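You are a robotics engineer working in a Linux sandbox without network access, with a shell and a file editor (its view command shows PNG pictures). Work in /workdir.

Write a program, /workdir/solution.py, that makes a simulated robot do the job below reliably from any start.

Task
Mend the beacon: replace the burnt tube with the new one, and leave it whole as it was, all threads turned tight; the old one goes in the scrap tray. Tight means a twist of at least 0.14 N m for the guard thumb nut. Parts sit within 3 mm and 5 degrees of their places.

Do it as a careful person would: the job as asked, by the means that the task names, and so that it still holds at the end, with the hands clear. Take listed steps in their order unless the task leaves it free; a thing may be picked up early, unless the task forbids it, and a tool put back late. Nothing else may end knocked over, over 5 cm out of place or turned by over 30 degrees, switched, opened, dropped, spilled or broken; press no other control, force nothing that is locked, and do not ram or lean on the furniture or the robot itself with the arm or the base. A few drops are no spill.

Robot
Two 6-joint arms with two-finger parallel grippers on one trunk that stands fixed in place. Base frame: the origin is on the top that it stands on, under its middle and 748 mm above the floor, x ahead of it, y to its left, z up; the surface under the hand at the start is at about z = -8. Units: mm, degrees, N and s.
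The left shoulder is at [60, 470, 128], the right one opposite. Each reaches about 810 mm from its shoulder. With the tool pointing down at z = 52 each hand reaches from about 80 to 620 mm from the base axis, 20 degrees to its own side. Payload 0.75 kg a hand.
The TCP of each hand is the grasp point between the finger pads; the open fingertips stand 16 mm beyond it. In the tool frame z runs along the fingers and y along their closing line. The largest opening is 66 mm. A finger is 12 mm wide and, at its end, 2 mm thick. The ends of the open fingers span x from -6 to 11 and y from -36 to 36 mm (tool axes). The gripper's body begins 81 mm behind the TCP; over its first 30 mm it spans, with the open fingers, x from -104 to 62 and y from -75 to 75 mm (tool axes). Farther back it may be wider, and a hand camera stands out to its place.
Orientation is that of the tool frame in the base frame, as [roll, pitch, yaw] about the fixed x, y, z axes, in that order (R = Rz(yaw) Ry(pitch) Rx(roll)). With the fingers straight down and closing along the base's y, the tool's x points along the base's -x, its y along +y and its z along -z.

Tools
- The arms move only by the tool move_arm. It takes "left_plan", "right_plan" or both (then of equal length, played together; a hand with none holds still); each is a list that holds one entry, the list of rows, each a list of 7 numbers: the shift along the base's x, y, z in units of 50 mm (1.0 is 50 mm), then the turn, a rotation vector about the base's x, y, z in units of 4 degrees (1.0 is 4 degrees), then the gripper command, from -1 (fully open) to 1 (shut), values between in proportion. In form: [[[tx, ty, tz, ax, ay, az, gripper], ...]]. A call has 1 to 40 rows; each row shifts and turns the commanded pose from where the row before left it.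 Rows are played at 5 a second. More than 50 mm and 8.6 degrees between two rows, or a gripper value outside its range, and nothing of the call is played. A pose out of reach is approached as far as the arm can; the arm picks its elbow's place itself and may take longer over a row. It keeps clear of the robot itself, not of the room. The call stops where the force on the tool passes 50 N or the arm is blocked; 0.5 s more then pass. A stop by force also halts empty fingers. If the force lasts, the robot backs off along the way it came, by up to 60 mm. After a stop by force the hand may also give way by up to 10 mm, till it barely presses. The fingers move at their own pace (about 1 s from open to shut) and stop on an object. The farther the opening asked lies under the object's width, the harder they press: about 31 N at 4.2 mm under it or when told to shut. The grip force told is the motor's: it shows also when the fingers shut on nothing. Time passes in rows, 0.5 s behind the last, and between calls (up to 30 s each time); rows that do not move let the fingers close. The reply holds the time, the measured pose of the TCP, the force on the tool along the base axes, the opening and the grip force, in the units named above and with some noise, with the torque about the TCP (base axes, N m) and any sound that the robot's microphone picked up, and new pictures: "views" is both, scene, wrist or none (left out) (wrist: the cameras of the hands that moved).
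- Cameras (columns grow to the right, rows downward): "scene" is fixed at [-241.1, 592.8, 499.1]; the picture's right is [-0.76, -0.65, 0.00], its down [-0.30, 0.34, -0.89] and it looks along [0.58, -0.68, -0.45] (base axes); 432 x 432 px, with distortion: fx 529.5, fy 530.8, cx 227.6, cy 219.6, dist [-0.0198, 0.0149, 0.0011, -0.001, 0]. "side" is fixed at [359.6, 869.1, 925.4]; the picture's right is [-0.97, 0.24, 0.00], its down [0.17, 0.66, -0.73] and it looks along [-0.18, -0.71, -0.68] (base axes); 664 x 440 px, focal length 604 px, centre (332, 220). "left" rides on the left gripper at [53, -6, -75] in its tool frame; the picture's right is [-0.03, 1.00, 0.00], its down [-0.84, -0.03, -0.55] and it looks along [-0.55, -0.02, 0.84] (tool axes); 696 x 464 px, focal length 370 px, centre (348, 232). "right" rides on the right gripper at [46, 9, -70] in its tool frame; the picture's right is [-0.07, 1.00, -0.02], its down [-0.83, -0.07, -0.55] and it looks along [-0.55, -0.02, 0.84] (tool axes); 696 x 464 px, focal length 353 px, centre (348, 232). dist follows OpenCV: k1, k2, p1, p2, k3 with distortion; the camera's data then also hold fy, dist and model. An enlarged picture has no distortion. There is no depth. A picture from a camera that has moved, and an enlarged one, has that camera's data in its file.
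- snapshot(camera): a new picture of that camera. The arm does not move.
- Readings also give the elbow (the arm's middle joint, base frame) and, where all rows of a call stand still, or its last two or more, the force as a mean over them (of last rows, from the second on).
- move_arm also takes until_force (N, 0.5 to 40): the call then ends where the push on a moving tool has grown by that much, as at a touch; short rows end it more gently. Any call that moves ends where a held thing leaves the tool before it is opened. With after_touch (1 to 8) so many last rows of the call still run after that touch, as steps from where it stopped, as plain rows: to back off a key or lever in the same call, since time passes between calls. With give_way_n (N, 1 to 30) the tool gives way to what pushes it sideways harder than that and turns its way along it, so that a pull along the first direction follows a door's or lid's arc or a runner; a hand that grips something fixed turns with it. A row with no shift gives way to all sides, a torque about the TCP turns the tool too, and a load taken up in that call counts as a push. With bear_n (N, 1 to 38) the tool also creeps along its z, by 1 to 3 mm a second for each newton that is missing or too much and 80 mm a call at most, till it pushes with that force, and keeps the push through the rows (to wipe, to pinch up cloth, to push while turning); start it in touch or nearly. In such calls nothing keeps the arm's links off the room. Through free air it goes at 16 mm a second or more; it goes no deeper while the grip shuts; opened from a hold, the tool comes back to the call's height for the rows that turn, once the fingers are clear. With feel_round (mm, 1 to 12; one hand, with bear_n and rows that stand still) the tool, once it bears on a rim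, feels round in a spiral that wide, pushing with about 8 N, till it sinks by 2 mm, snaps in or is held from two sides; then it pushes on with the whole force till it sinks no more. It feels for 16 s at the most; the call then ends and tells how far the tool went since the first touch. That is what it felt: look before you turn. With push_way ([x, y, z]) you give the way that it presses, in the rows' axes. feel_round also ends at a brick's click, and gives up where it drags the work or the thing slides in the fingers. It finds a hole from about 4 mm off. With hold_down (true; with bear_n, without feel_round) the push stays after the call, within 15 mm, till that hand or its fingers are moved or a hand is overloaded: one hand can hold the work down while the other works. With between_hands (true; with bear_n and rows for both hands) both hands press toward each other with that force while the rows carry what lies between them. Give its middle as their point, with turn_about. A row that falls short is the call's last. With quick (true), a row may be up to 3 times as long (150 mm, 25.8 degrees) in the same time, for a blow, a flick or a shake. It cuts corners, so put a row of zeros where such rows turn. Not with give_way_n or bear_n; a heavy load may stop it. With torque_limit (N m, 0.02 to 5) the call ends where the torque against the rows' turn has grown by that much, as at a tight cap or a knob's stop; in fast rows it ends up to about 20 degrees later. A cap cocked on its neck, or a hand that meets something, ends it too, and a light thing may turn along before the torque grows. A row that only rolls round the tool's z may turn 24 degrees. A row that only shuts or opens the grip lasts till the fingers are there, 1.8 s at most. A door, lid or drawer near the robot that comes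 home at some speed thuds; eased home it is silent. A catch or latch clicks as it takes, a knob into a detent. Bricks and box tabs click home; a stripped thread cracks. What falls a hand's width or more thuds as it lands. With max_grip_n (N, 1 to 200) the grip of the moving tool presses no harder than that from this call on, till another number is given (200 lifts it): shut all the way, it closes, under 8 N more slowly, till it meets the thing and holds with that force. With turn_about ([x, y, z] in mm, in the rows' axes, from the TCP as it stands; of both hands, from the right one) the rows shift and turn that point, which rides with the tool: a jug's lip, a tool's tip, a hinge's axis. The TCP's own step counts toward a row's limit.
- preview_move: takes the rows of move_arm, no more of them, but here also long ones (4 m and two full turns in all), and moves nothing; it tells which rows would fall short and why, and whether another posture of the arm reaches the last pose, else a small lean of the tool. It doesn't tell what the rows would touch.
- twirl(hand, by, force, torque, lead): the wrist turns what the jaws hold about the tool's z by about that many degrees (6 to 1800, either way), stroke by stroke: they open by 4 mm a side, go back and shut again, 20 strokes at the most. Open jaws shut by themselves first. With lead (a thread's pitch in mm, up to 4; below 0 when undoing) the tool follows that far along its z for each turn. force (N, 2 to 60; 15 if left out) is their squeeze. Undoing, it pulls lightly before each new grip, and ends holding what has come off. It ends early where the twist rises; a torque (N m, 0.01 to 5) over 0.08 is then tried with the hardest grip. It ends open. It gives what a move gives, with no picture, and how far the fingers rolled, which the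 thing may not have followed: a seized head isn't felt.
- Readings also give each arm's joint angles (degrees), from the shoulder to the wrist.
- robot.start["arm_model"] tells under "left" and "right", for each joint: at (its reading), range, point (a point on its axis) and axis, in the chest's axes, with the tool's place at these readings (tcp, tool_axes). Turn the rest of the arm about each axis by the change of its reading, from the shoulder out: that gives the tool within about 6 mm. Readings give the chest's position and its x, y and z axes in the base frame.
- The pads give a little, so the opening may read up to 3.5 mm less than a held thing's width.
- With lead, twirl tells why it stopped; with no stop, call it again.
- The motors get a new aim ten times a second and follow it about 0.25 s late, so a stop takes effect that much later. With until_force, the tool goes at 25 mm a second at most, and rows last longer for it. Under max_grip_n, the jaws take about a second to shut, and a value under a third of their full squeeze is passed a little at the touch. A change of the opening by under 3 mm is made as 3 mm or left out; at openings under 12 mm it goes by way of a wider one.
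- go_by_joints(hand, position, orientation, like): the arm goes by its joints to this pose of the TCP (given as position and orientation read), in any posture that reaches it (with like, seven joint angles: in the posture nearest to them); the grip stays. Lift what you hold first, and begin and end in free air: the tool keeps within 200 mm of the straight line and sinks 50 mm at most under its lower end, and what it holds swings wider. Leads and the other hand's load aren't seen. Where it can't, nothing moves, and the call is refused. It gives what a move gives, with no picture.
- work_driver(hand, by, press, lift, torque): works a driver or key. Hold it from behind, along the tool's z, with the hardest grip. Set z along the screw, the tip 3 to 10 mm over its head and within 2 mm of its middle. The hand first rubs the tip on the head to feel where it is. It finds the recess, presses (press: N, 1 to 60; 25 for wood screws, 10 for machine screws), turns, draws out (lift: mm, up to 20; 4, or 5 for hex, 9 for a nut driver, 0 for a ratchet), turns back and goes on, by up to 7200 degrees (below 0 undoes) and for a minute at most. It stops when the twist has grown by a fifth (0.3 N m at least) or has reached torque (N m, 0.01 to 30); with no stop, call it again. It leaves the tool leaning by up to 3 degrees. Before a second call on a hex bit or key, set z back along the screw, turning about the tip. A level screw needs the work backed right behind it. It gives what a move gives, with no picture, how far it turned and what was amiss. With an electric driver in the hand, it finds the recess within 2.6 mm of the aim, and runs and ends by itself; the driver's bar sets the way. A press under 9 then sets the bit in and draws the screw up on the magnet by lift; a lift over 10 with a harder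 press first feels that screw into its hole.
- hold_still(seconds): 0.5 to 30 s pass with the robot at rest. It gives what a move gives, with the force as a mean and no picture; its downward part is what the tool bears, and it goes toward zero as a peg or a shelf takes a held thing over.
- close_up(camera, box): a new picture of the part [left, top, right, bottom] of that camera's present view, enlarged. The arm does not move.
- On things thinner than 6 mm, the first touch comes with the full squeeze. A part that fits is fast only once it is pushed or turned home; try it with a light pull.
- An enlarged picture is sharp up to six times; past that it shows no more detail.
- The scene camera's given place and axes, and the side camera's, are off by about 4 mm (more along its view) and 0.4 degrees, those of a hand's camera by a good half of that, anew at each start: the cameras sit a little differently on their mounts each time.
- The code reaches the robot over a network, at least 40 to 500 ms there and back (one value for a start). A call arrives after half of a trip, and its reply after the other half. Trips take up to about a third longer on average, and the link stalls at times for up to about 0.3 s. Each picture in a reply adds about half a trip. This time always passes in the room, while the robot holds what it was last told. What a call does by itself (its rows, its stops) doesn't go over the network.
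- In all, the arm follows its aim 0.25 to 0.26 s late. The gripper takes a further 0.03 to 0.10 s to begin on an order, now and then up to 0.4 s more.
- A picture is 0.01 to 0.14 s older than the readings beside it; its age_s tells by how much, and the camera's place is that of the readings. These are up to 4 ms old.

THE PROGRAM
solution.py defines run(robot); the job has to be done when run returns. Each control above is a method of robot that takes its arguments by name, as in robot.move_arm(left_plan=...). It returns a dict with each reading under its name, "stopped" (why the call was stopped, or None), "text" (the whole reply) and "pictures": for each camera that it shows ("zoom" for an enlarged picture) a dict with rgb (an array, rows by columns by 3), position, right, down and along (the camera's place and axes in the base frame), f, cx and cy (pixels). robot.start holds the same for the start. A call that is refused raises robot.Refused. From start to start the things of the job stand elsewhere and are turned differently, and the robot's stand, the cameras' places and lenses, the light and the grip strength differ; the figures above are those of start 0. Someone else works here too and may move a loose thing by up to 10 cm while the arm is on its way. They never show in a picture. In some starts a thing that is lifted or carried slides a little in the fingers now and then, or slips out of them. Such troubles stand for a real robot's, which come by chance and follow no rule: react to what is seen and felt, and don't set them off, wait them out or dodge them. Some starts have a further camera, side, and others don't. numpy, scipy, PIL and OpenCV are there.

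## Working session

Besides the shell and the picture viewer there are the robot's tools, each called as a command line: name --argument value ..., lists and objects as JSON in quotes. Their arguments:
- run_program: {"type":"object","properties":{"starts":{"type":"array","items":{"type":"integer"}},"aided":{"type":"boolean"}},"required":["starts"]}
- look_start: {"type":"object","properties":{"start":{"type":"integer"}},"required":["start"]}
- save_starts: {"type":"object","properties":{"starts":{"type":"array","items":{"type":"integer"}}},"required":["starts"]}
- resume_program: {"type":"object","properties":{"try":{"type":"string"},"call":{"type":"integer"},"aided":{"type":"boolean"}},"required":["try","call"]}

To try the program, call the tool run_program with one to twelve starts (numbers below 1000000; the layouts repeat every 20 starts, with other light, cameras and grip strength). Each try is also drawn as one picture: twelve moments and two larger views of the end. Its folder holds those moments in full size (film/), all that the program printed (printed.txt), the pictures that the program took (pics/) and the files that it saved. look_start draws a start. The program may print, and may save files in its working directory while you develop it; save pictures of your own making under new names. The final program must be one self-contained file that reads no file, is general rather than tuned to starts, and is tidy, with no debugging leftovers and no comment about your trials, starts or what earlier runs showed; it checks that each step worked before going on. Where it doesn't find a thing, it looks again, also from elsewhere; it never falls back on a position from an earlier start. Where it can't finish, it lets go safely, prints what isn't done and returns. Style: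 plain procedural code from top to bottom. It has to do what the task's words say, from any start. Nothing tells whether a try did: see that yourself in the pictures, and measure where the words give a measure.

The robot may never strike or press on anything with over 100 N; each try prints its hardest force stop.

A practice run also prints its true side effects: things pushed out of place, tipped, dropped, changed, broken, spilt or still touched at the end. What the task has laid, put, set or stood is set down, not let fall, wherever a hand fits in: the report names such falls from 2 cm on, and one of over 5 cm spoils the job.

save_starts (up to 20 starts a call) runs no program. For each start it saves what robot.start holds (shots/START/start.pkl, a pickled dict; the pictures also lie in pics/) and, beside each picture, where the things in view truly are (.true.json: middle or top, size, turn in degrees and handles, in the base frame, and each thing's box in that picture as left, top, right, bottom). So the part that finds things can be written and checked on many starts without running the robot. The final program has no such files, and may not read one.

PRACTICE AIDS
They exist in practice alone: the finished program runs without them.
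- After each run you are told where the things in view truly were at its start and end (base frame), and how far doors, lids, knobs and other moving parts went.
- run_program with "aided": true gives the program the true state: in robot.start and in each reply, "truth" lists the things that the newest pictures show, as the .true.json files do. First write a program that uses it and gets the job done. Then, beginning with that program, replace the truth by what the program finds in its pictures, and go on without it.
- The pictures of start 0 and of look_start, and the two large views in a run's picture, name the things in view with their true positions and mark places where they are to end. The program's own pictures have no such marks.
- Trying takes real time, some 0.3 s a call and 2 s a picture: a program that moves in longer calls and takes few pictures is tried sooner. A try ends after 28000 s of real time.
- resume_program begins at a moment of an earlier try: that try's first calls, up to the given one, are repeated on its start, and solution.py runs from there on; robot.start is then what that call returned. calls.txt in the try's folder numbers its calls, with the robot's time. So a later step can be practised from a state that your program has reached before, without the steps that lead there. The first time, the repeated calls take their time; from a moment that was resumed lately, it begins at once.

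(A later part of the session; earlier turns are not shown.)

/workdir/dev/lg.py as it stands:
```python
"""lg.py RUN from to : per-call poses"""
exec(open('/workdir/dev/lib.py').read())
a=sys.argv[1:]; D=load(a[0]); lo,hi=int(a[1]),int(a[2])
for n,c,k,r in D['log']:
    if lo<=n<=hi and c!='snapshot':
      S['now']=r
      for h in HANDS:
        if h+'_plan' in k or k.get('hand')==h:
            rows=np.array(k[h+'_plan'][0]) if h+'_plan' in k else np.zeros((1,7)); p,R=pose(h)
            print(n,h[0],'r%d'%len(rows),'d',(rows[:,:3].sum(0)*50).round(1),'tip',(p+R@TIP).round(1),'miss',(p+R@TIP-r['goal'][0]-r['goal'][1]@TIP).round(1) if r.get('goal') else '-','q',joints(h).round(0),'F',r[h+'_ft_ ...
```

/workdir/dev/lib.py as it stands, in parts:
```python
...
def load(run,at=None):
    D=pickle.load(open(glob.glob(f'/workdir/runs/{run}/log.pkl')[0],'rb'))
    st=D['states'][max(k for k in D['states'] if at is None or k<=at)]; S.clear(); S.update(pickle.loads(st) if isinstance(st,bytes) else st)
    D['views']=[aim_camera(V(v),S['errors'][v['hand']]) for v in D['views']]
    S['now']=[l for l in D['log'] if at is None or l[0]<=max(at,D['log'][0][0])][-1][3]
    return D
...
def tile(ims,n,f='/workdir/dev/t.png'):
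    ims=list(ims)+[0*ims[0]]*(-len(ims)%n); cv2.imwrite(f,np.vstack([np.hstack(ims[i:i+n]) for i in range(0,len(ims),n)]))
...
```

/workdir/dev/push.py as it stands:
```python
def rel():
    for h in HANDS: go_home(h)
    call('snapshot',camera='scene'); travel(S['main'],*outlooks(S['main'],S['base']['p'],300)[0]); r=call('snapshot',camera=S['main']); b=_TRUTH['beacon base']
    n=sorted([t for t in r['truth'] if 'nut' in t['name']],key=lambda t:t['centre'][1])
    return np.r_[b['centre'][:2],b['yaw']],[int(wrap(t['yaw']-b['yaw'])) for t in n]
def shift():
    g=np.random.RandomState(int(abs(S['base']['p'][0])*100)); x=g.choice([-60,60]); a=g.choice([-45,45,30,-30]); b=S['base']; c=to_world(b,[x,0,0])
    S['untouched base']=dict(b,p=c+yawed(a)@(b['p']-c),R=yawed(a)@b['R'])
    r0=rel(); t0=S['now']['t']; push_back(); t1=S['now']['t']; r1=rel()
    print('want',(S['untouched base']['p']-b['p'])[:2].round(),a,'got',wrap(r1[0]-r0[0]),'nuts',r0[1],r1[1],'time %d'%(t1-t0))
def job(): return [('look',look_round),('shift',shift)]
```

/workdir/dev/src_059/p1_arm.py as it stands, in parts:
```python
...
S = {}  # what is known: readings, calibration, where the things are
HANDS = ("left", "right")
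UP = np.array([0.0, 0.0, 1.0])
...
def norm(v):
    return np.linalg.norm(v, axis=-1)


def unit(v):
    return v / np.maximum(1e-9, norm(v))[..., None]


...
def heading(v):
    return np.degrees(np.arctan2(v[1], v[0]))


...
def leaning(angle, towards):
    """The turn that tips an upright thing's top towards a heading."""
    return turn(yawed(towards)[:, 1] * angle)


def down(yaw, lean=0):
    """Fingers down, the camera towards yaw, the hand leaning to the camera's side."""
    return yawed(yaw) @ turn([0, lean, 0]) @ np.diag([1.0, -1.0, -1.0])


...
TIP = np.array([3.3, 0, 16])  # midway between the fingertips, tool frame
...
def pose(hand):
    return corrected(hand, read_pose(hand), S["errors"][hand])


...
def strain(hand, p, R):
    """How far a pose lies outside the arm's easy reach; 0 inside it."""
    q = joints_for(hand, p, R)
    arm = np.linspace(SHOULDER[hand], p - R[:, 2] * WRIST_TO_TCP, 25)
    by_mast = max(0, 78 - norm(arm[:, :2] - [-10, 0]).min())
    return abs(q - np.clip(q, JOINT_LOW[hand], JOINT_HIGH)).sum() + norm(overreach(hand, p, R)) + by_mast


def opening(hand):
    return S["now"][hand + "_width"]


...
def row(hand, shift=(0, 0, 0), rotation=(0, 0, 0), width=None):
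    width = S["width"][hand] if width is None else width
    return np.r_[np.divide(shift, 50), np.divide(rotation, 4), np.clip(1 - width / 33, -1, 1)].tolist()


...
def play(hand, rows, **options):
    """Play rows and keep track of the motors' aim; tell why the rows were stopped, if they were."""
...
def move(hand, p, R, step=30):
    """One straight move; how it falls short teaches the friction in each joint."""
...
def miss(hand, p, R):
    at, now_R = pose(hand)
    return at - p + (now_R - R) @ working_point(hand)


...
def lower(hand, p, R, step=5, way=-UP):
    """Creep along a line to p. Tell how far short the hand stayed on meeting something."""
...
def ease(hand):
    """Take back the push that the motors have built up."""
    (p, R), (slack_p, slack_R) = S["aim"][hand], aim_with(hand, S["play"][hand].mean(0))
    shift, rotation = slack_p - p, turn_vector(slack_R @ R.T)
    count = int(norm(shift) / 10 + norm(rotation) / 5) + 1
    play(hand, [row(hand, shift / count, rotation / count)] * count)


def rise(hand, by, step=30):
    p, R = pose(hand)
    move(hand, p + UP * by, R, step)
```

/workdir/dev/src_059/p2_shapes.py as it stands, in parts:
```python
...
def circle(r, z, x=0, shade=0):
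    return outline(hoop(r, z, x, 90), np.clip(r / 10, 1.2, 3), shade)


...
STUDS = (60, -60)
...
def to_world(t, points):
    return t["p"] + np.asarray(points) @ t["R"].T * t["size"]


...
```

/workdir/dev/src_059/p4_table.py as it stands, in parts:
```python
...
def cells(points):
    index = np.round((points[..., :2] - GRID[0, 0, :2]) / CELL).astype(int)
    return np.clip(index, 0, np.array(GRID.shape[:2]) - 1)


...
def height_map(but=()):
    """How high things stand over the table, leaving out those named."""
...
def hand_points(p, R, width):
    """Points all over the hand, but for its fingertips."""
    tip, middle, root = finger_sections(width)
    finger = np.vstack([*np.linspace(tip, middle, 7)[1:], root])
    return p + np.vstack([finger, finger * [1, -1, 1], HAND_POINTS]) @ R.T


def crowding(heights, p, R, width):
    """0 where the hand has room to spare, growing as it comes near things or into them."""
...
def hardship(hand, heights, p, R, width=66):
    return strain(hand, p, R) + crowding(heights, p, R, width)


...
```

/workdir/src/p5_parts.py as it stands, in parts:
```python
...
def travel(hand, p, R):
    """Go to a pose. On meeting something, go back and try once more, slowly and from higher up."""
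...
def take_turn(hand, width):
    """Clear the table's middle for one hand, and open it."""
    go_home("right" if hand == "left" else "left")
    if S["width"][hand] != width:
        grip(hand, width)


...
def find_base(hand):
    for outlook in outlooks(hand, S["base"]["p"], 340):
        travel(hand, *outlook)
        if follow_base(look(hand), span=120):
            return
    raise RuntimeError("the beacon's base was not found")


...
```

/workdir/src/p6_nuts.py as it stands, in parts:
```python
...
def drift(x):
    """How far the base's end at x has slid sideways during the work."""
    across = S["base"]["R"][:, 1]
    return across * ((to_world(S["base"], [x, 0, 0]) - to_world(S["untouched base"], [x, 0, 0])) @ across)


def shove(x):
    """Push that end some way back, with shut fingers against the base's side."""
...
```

run_program --starts '[3,7,15,17,4,8,10,12,14,19]' --aided true

```text
start 3: the program ran to its end; ended at 205 s after 121 calls; force stops 0; side effects: none; picture: runs/061_start3/film.png
truly, at the start (base frame, mm): beacon base middle [241.0, 7.0, 22.0], turned -76.0 degrees; new tube middle [166.0, 282.0, 9.0], turned -135.0 degrees; amber dome middle [241.0, 7.0, 66.0], turned -76.0 degrees; wire guard middle [241.0, 7.0, 79.0], turned -76.0 degrees; guard thumb nut middle [226.0, 65.0, 44.0], turned 96.0 degrees; guard thumb nut middle [255.0, -51.0, 44.0], turned -10.0 degrees; scrap top [284.0, -259.0, -2.0], turned -95.0 degrees; leaflet middle [469.0, 81.0, 121.0], turned -99.0 degrees; scrap tray middle [284.0, -259.0, 13.0], turned -95.0 degrees; spare tube holder middle [304.0, 351.0, 33.0], turned -93.0 degrees
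truly, at the end (base frame, mm): beacon base middle [301.0, 0.0, 22.0], turned -117.0 degrees; new tube middle [166.0, 282.0, 9.0], turned -135.0 degrees; amber dome middle [298.0, 0.0, 66.0], turned -111.0 degrees; wire guard middle [300.0, 0.0, 79.0], turned -117.0 degrees; guard thumb nut middle [327.0, 53.0, 44.0], turned 55.0 degrees; guard thumb nut middle [274.0, -54.0, 44.0], turned -51.0 degrees; scrap top [284.0, -259.0, -2.0], turned -95.0 degrees; spare tube holder middle [304.0, 351.0, 33.0], turned -93.0 degrees; scrap tray middle [284.0, -259.0, 13.0], turned -95.0 degrees; alarm clock middle [431.0, -556.0, 73.0], turned -159.0 degrees; fuse bin middle [537.0, 514.0, 54.0], turned -95.0 degrees; leaflet middle [478.0, 79.0, 121.0], turned -97.0 degrees
want [45. -7.] -45 got [ 60.  -7. -41.] nuts [66, 172] [66, 172] time 74

start 7: the program ran to its end; ended at 285 s after 164 calls; force stops 0; side effects: none; picture: runs/061_start7/film.png
truly, at the start (base frame, mm): beacon base middle [150.0, 5.0, 24.0], turned -89.0 degrees; new tube middle [215.0, 339.0, 11.0], turned -177.0 degrees; amber dome middle [150.0, 5.0, 66.0], turned -89.0 degrees; wire guard middle [150.0, 5.0, 80.0], turned -89.0 degrees; guard thumb nut middle [149.0, 64.0, 44.0], turned -89.0 degrees; guard thumb nut middle [150.0, -53.0, 44.0], turned 51.0 degrees; scrap top [259.0, -253.0, 0.0], turned -105.0 degrees; leaflet middle [471.0, 151.0, 135.0], turned -96.0 degrees; scrap tray middle [259.0, -253.0, 13.0], turned -105.0 degrees; spare tube holder middle [312.0, 406.0, 34.0], turned 140.0 degrees; alarm clock middle [483.0, -538.0, 67.0], turned -127.0 degrees
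truly, at the end (base frame, mm): beacon base middle [150.0, 5.0, 24.0], turned -89.0 degrees; new tube middle [215.0, 339.0, 11.0], turned -177.0 degrees; amber dome middle [150.0, 5.0, 66.0], turned -89.0 degrees; wire guard middle [150.0, 5.0, 80.0], turned -89.0 degrees; guard thumb nut middle [149.0, 64.0, 44.0], turned -89.0 degrees; guard thumb nut middle [150.0, -53.0, 44.0], turned 51.0 degrees; scrap top [259.0, -253.0, 0.0], turned -105.0 degrees; spare tube holder middle [312.0, 406.0, 34.0], turned 140.0 degrees; scrap tray middle [259.0, -253.0, 13.0], turned -105.0 degrees; leaflet middle [471.0, 151.0, 135.0], turned -96.0 degrees; fuse bin middle [477.0, 582.0, 63.0], turned -102.0 degrees; alarm clock middle [483.0, -538.0, 67.0], turned -127.0 degrees
Stopped by RuntimeError('the beacon could not be pushed back'). Not done: shift

start 15: the program ran to its end; ended at 159 s after 95 calls; force stops 0; side effects: none; picture: runs/061_start15/film.png
truly, at the start (base frame, mm): beacon base middle [161.0, 46.0, 24.0], turned -65.0 degrees; new tube middle [26.0, 241.0, 11.0], turned -116.0 degrees; amber dome middle [160.0, 47.0, 68.0], turned -65.0 degrees; wire guard middle [160.0, 47.0, 81.0], turned -65.0 degrees; guard thumb nut middle [135.0, 100.0, 46.0], turned -108.0 degrees; guard thumb nut middle [186.0, -8.0, 45.0], turned 107.0 degrees; scrap top [186.0, -234.0, 0.0], turned -89.0 degrees; leaflet middle [380.0, -4.0, 131.0], turned -91.0 degrees; scrap tray middle [186.0, -234.0, 15.0], turned -89.0 degrees; spare tube holder middle [267.0, 336.0, 35.0], turned -23.0 degrees; alarm clock middle [384.0, -496.0, 77.0], turned -122.0 degrees
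truly, at the end (base frame, mm): beacon base middle [192.0, 65.0, 24.0], turned -47.0 degrees; new tube middle [26.0, 241.0, 11.0], turned -116.0 degrees; amber dome middle [191.0, 63.0, 68.0], turned -48.0 degrees; wire guard middle [192.0, 64.0, 81.0], turned -47.0 degrees; guard thumb nut middle [152.0, 109.0, 46.0], turned -90.0 degrees; guard thumb nut middle [233.0, 21.0, 45.0], turned 125.0 degrees; scrap top [186.0, -234.0, 0.0], turned -89.0 degrees; spare tube holder middle [267.0, 336.0, 35.0], turned -23.0 degrees; alarm clock middle [384.0, -496.0, 77.0], turned -122.0 degrees; fuse bin middle [402.0, 544.0, 62.0], turned -93.0 degrees; scrap tray middle [186.0, -234.0, 15.0], turned -89.0 degrees; leaflet middle [380.0, -4.0, 131.0], turned -91.0 degrees
want [24. 20.] 30 got [31. 19. 18.] nuts [172, -43] [172, -43] time 39

start 17: the program ran to its end; ended at 217 s after 117 calls; force stops 0; side effects: none; picture: runs/061_start17/film.png
truly, at the start (base frame, mm): beacon base middle [252.0, -43.0, 23.0], turned -84.0 degrees; new tube middle [141.0, 142.0, 10.0], turned 124.0 degrees; amber dome middle [252.0, -43.0, 67.0], turned -84.0 degrees; wire guard middle [252.0, -43.0, 80.0], turned -84.0 degrees; guard thumb nut middle [246.0, 17.0, 46.0], turned -19.0 degrees; guard thumb nut middle [258.0, -102.0, 45.0], turned -142.0 degrees; scrap top [343.0, -207.0, -1.0], turned -78.0 degrees; leaflet middle [472.0, 129.0, 132.0], turned -87.0 degrees; scrap tray middle [343.0, -207.0, 12.0], turned -78.0 degrees; alarm clock middle [516.0, -434.0, 71.0], turned -66.0 degrees; spare tube holder middle [293.0, 387.0, 5.0], turned -80.0 degrees
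truly, at the end (base frame, mm): beacon base middle [306.0, -17.0, 23.0], turned -43.0 degrees; new tube middle [141.0, 142.0, 10.0], turned 124.0 degrees; amber dome middle [304.0, -17.0, 67.0], turned -46.0 degrees; wire guard middle [305.0, -17.0, 80.0], turned -43.0 degrees; guard thumb nut middle [262.0, 24.0, 46.0], turned 22.0 degrees; guard thumb nut middle [350.0, -58.0, 45.0], turned -101.0 degrees; scrap top [343.0, -207.0, -1.0], turned -78.0 degrees; spare tube holder middle [293.0, 387.0, 5.0], turned -80.0 degrees; scrap tray middle [343.0, -207.0, 12.0], turned -78.0 degrees; alarm clock middle [516.0, -434.0, 71.0], turned -66.0 degrees; leaflet middle [483.0, 133.0, 132.0], turned -85.0 degrees; fuse bin middle [434.0, 599.0, 56.0], turned -57.0 degrees
want [40. 22.] 45 got [54. 26. 41.] nuts [-58, 65] [-58, 65] time 77

start 4: the program ran to its end; ended at 188 s after 117 calls; force stops 0; side effects: none; picture: runs/061_start4/film.png
truly, at the start (base frame, mm): beacon base middle [151.0, 179.0, 25.0], turned -29.0 degrees; new tube middle [275.0, 251.0, 12.0], turned -80.0 degrees; amber dome middle [151.0, 179.0, 68.0], turned -29.0 degrees; wire guard middle [151.0, 179.0, 81.0], turned -29.0 degrees; guard thumb nut middle [100.0, 207.0, 46.0], turned -173.0 degrees; guard thumb nut middle [202.0, 150.0, 46.0], turned 95.0 degrees; scrap top [354.0, -195.0, 1.0], turned -94.0 degrees; alarm clock middle [662.0, -427.0, 71.0], turned -59.0 degrees; spare tube holder middle [247.0, 396.0, 7.0], turned -123.0 degrees; fuse bin middle [355.0, 619.0, 58.0], turned -77.0 degrees; scrap tray middle [354.0, -195.0, 15.0], turned -94.0 degrees; leaflet middle [463.0, 181.0, 126.0], turned -75.0 degrees
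truly, at the end (base frame, mm): beacon base middle [108.0, 138.0, 25.0], turned -71.0 degrees; new tube middle [275.0, 251.0, 12.0], turned -80.0 degrees; amber dome middle [109.0, 141.0, 68.0], turned -67.0 degrees; wire guard middle [109.0, 139.0, 81.0], turned -71.0 degrees; guard thumb nut middle [89.0, 194.0, 46.0], turned 145.0 degrees; guard thumb nut middle [128.0, 83.0, 46.0], turned 53.0 degrees; scrap top [354.0, -195.0, 1.0], turned -94.0 degrees; spare tube holder middle [247.0, 396.0, 7.0], turned -123.0 degrees; leaflet middle [463.0, 181.0, 126.0], turned -75.0 degrees; scrap tray middle [354.0, -195.0, 15.0], turned -94.0 degrees; fuse bin middle [355.0, 619.0, 58.0], turned -77.0 degrees
want [-36. -27.] -45 got [-43. -41. -42.] nuts [124, -144] [124, -144] time 64

start 8: the program ran to its end; ended at 166 s after 90 calls; force stops 0; side effects: none; picture: runs/061_start8/film.png
truly, at the start (base frame, mm): beacon base middle [245.0, 81.0, 18.0], turned -133.0 degrees; new tube middle [259.0, 218.0, 6.0], turned 60.0 degrees; amber dome middle [245.0, 81.0, 60.0], turned -133.0 degrees; wire guard middle [245.0, 81.0, 73.0], turned -133.0 degrees; guard thumb nut middle [285.0, 123.0, 38.0], turned -133.0 degrees; guard thumb nut middle [205.0, 39.0, 39.0], turned 12.0 degrees; scrap top [359.0, -204.0, -5.0], turned -88.0 degrees; scrap tray middle [359.0, -204.0, 10.0], turned -88.0 degrees; leaflet middle [550.0, 124.0, 128.0], turned -94.0 degrees; spare tube holder middle [374.0, 439.0, 0.0], turned -133.0 degrees
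truly, at the end (base frame, mm): beacon base middle [265.0, 56.0, 18.0], turned -153.0 degrees; new tube middle [259.0, 218.0, 6.0], turned 60.0 degrees; amber dome middle [264.0, 58.0, 60.0], turned -152.0 degrees; wire guard middle [265.0, 56.0, 73.0], turned -153.0 degrees; guard thumb nut middle [316.0, 82.0, 38.0], turned -153.0 degrees; guard thumb nut middle [213.0, 29.0, 39.0], turned -8.0 degrees; scrap top [359.0, -204.0, -5.0], turned -88.0 degrees; spare tube holder middle [374.0, 439.0, 0.0], turned -133.0 degrees; scrap tray middle [359.0, -204.0, 10.0], turned -88.0 degrees; leaflet middle [550.0, 124.0, 128.0], turned -94.0 degrees; fuse bin middle [534.0, 586.0, 49.0], turned -48.0 degrees; alarm clock middle [633.0, -384.0, 71.0], turned -93.0 degrees
want [ 16. -25.] -30 got [ 20. -25. -20.] nuts [145, 0] [145, 0] time 35

start 10: the program ran to its end; ended at 160 s after 89 calls; force stops 0; side effects: none; picture: runs/061_start10/film.png
truly, at the start (base frame, mm): beacon base middle [287.0, 93.0, 27.0], turned -120.0 degrees; new tube middle [275.0, 222.0, 14.0], turned -46.0 degrees; amber dome middle [288.0, 93.0, 73.0], turned -123.0 degrees; wire guard middle [287.0, 93.0, 87.0], turned -120.0 degrees; guard thumb nut middle [318.0, 147.0, 49.0], turned -120.0 degrees; guard thumb nut middle [255.0, 40.0, 50.0], turned -166.0 degrees; scrap top [229.0, -145.0, 2.0], turned -171.0 degrees; leaflet middle [512.0, -22.0, 139.0], turned -107.0 degrees; scrap tray middle [229.0, -145.0, 14.0], turned -171.0 degrees; spare tube holder middle [380.0, 284.0, 8.0], turned -45.0 degrees
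truly, at the end (base frame, mm): beacon base middle [265.0, 112.0, 27.0], turned -100.0 degrees; new tube middle [273.0, 224.0, 14.0], turned -49.0 degrees; amber dome middle [268.0, 112.0, 73.0], turned -103.0 degrees; wire guard middle [265.0, 112.0, 87.0], turned -100.0 degrees; guard thumb nut middle [276.0, 173.0, 49.0], turned -100.0 degrees; guard thumb nut middle [255.0, 51.0, 50.0], turned -146.0 degrees; scrap top [229.0, -145.0, 2.0], turned -171.0 degrees; spare tube holder middle [380.0, 284.0, 8.0], turned -45.0 degrees; alarm clock middle [426.0, -568.0, 76.0], turned -172.0 degrees; scrap tray middle [229.0, -145.0, 14.0], turned -171.0 degrees; fuse bin middle [634.0, 415.0, 61.0], turned -82.0 degrees; leaflet middle [512.0, -22.0, 139.0], turned -107.0 degrees
want [-31.   9.] 30 got [-22.  19.  20.] nuts [-46, 0] [-46, 0] time 33

start 12: the program ran to its end; ended at 140 s after 90 calls; force stops 0; side effects: none; picture: runs/061_start12/film.png
truly, at the start (base frame, mm): beacon base middle [226.0, 201.0, 22.0], turned -91.0 degrees; new tube middle [234.0, 480.0, 9.0], turned 42.0 degrees; amber dome middle [226.0, 201.0, 64.0], turned -91.0 degrees; wire guard middle [226.0, 201.0, 78.0], turned -91.0 degrees; guard thumb nut middle [228.0, 260.0, 42.0], turned -91.0 degrees; guard thumb nut middle [225.0, 143.0, 44.0], turned -55.0 degrees; scrap top [193.0, 9.0, -2.0], turned -158.0 degrees; spare tube holder middle [290.0, 399.0, 32.0], turned -138.0 degrees; alarm clock middle [649.0, -322.0, 75.0], turned -82.0 degrees; fuse bin middle [440.0, 617.0, 54.0], turned -95.0 degrees
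truly, at the end (base frame, mm): beacon base middle [258.0, 205.0, 22.0], turned -69.0 degrees; new tube middle [234.0, 480.0, 9.0], turned 42.0 degrees; amber dome middle [256.0, 207.0, 64.0], turned -71.0 degrees; wire guard middle [258.0, 205.0, 78.0], turned -69.0 degrees; guard thumb nut middle [237.0, 260.0, 42.0], turned -69.0 degrees; guard thumb nut middle [278.0, 151.0, 44.0], turned -33.0 degrees; scrap top [193.0, 9.0, -2.0], turned -158.0 degrees; spare tube holder middle [290.0, 399.0, 32.0], turned -138.0 degrees; fuse bin middle [440.0, 617.0, 54.0], turned -95.0 degrees; leaflet middle [513.0, 115.0, 123.0], turned -77.0 degrees; alarm clock middle [649.0, -322.0, 75.0], turned -82.0 degrees
want [29.  7.] 30 got [32.  4. 22.] nuts [36, 0] [36, 0] time 30

start 14: the program ran to its end; ended at 218 s after 140 calls; force stops 0; side effects: none; picture: runs/061_start14/film.png
truly, at the start (base frame, mm): beacon base middle [298.0, 183.0, 24.0], turned -96.0 degrees; new tube middle [369.0, -46.0, 11.0], turned -76.0 degrees; amber dome middle [299.0, 184.0, 69.0], turned -96.0 degrees; wire guard middle [298.0, 183.0, 83.0], turned -96.0 degrees; guard thumb nut middle [305.0, 244.0, 47.0], turned 127.0 degrees; guard thumb nut middle [291.0, 121.0, 45.0], turned -96.0 degrees; scrap top [305.0, -173.0, -2.0], turned -64.0 degrees; spare tube holder middle [478.0, 242.0, 5.0], turned -123.0 degrees; alarm clock middle [546.0, -604.0, 67.0], turned -112.0 degrees; scrap tray middle [305.0, -173.0, 11.0], turned -64.0 degrees
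truly, at the end (base frame, mm): beacon base middle [344.0, 171.0, 24.0], turned -146.0 degrees; new tube middle [369.0, -46.0, 11.0], turned -76.0 degrees; amber dome middle [346.0, 169.0, 69.0], turned -143.0 degrees; wire guard middle [344.0, 171.0, 83.0], turned -146.0 degrees; guard thumb nut middle [395.0, 205.0, 47.0], turned 77.0 degrees; guard thumb nut middle [293.0, 137.0, 45.0], turned -146.0 degrees; scrap top [305.0, -173.0, -2.0], turned -64.0 degrees; scrap tray middle [305.0, -173.0, 11.0], turned -64.0 degrees; spare tube holder middle [478.0, 242.0, 5.0], turned -123.0 degrees; fuse bin middle [613.0, 464.0, 56.0], turned -91.0 degrees; leaflet middle [576.0, -124.0, 125.0], turned -103.0 degrees
want [ 41. -23.] -45 got [ 46. -12. -50.] nuts [0, -137] [0, -137] time 99

start 19: the program ran to its end; ended at 200 s after 122 calls; force stops 0; side effects: none; picture: runs/061_start19/film.png
truly, at the start (base frame, mm): beacon base middle [207.0, 67.0, 26.0], turned -116.0 degrees; new tube middle [317.0, 387.0, 13.0], turned -135.0 degrees; amber dome middle [207.0, 67.0, 69.0], turned -116.0 degrees; wire guard middle [207.0, 67.0, 82.0], turned -116.0 degrees; guard thumb nut middle [232.0, 120.0, 46.0], turned -116.0 degrees; guard thumb nut middle [181.0, 14.0, 47.0], turned -98.0 degrees; scrap top [204.0, -252.0, 2.0], turned -109.0 degrees; leaflet middle [433.0, -11.0, 129.0], turned -104.0 degrees; spare tube holder middle [317.0, 250.0, 36.0], turned -168.0 degrees; scrap tray middle [204.0, -252.0, 15.0], turned -109.0 degrees
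truly, at the end (base frame, mm): beacon base middle [263.0, 57.0, 26.0], turned -77.0 degrees; new tube middle [317.0, 387.0, 13.0], turned -135.0 degrees; amber dome middle [261.0, 57.0, 69.0], turned -80.0 degrees; wire guard middle [263.0, 57.0, 82.0], turned -77.0 degrees; guard thumb nut middle [250.0, 114.0, 46.0], turned -77.0 degrees; guard thumb nut middle [276.0, 0.0, 47.0], turned -59.0 degrees; scrap top [204.0, -252.0, 2.0], turned -109.0 degrees; spare tube holder middle [317.0, 250.0, 36.0], turned -168.0 degrees; alarm clock middle [333.0, -520.0, 80.0], turned -174.0 degrees; scrap tray middle [204.0, -252.0, 15.0], turned -109.0 degrees; fuse bin middle [556.0, 496.0, 58.0], turned -109.0 degrees; leaflet middle [433.0, -11.0, 129.0], turned -104.0 degrees
want [45. -3.] 45 got [ 56. -10.  39.] nuts [18, 0] [18, 0] time 74
```

```bash
cd /workdir; cat > dev/pb.py <<'E'
exec(open('/workdir/dev/lib.py').read())
for r in sys.argv[1:]:
    D=load(r); last=None; print(r)
    for n,c,k,rep in D['log']:
        for t in rep.get('truth') or []:
            if t['name']=='leaflet':
                if last is not None and norm(np.array(t['centre'])-last[1])>1.5: print('  leaflet moved',last[0],n,np.array(t['centre'])-last[1])
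                last=n,np.array(t['centre'])
    out=[]
    for n,c,k,rep in D['log']:
        if c=='move_arm' and n>53:
            S.update(D['states'][n-1]); S['now']=rep; h='left' if 'left_plan' in k else 'right'; p,R=pose(h)
            a,b,s=crowding(S['fixed'],p,R,opening(h)),crowding(height_map(but=['base']),p,R,opening(h)),strain(h,p,R)
            if max(a,b,s)>0.5 or rep['stopped']: out.append('%d%s w%d %s f%.1f a%.1f s%.1f %s'%(n,h[0],opening(h),(p+R@TIP).astype(int),a,b,s,(rep['stopped'] or '')[:40]))
    print('  '+'\n  '.join(out[:14]))
E
python dev/pb.py 061_start3 061_start17 061_start7 061_start4 061_start19 061_start14 061_start15
```

```text
061_start3
  leaflet moved 107 108 [3. 0. 0.]
  leaflet moved 108 109 [ 6. -2.  0.]
  59l w0 [164  42  80] f0.0 a1.0 s0.0 
  60l w0 [165  42  51] f0.0 a1.0 s0.0 
  61l w0 [167  42  41] f0.0 a1.0 s0.0 
  62l w0 [166  43  32] f0.0 a1.0 s0.0 
  63l w0 [166  43  21] f0.0 a1.0 s0.0 
  64l w0 [167  43  12] f0.0 a1.0 s0.0 
  65l w0 [166  43  11] f0.0 a1.0 s0.0 
  66l w0 [170  44  10] f0.0 a1.0 s0.0 
061_start17
  leaflet moved 101 102 [2. 1. 0.]
  leaflet moved 102 103 [2. 1. 0.]
  leaflet moved 103 104 [3. 0. 0.]
  leaflet moved 104 105 [3. 2. 0.]
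  
061_start7
  60l w0 [ 84  62 221] f0.0 a27.8 s0.0 
  61l w0 [84 59 45] f0.0 a27.8 s1.2 
  62l w0 [86 62 35] f0.0 a27.7 s0.0 
  63l w0 [87 61 27] f0.5 a27.7 s0.0 
  64l w0 [87 61 25] f1.1 a27.7 s0.0 
  65l w0 [87 61 25] f1.1 a27.7 s0.0 
  66l w0 [85 62 23] f1.1 a27.7 s0.0 
  67l w0 [80 65 78] f0.0 a27.8 s1.6 
  68l w65 [81 64 79] f0.0 a27.9 s1.6 
  69l w65 [ 75  69 217] f0.0 a28.6 s1.5 
  75l w0 [ 84  62 217] f0.0 a27.8 s0.0 
  76l w0 [87 61 53] f0.0 a27.7 s0.0 
  77l w0 [86 60 44] f0.0 a27.7 s0.0 
  78l w0 [86 60 33] f0.0 a27.7 s0.0 
061_start4
  
061_start19
  64l w0 [125  43  14] f0.0 a0.8 s0.0 
  65l w0 [125  43  13] f0.0 a0.8 s0.0 
  66l w0 [129  45   9] f0.0 a1.0 s0.0 
  90l w0 [167   4 219] f0.0 a1.0 s0.0 
  91l w0 [169   6  55] f0.0 a1.0 s0.0 
  92l w0 [169   5  45] f0.0 a1.0 s0.0 
  93l w0 [170   6  35] f0.0 a1.0 s0.0 
  94l w0 [169   5  25] f0.0 a1.0 s0.0 
  95l w0 [170   4  15] f0.0 a1.0 s0.0 
  96l w0 [169   5  13] f0.0 a1.0 s0.0 
  97l w0 [168   6  12] f0.0 a1.0 s0.0 
  98l w0 [175   7  12] f0.0 a1.0 s0.0 
061_start14
  
061_start15
  63l w0 [134 -27  19] f0.0 a0.9 s0.0 
  64l w0 [133 -27   9] f0.0 a1.0 s0.0 
  65l w0 [134 -26   7] f0.0 a1.0 s0.0 
  66l w0 [135 -25   5] f0.0 a1.0 s0.0 
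  67l w0 [134 -25   3] f0.0 a1.0 s0.0 
  68l w0 [134 -25   3] f0.0 a1.0 s0.0 
  69l w0 [134 -25   3] f0.0 a1.0 s0.0 
  70l w0 [133 -25   3] f0.0 a1.0 s0.0 
  71l w0 [133 -24   3] f0.0 a1.0 s0.0 
  72l w0 [134 -22   4] f0.0 a3.5 s0.0 
  73l w0 [135 -21   4] f0.0 a3.3 s0.0 
  74l w0 [136 -20   5] f0.0 a1.0 s0.0 
  75l w0 [138 -19   5] f0.0 a1.0 s0.0 
  76l w0 [141 -17   5] f0.0 a1.0 s0.0 
```

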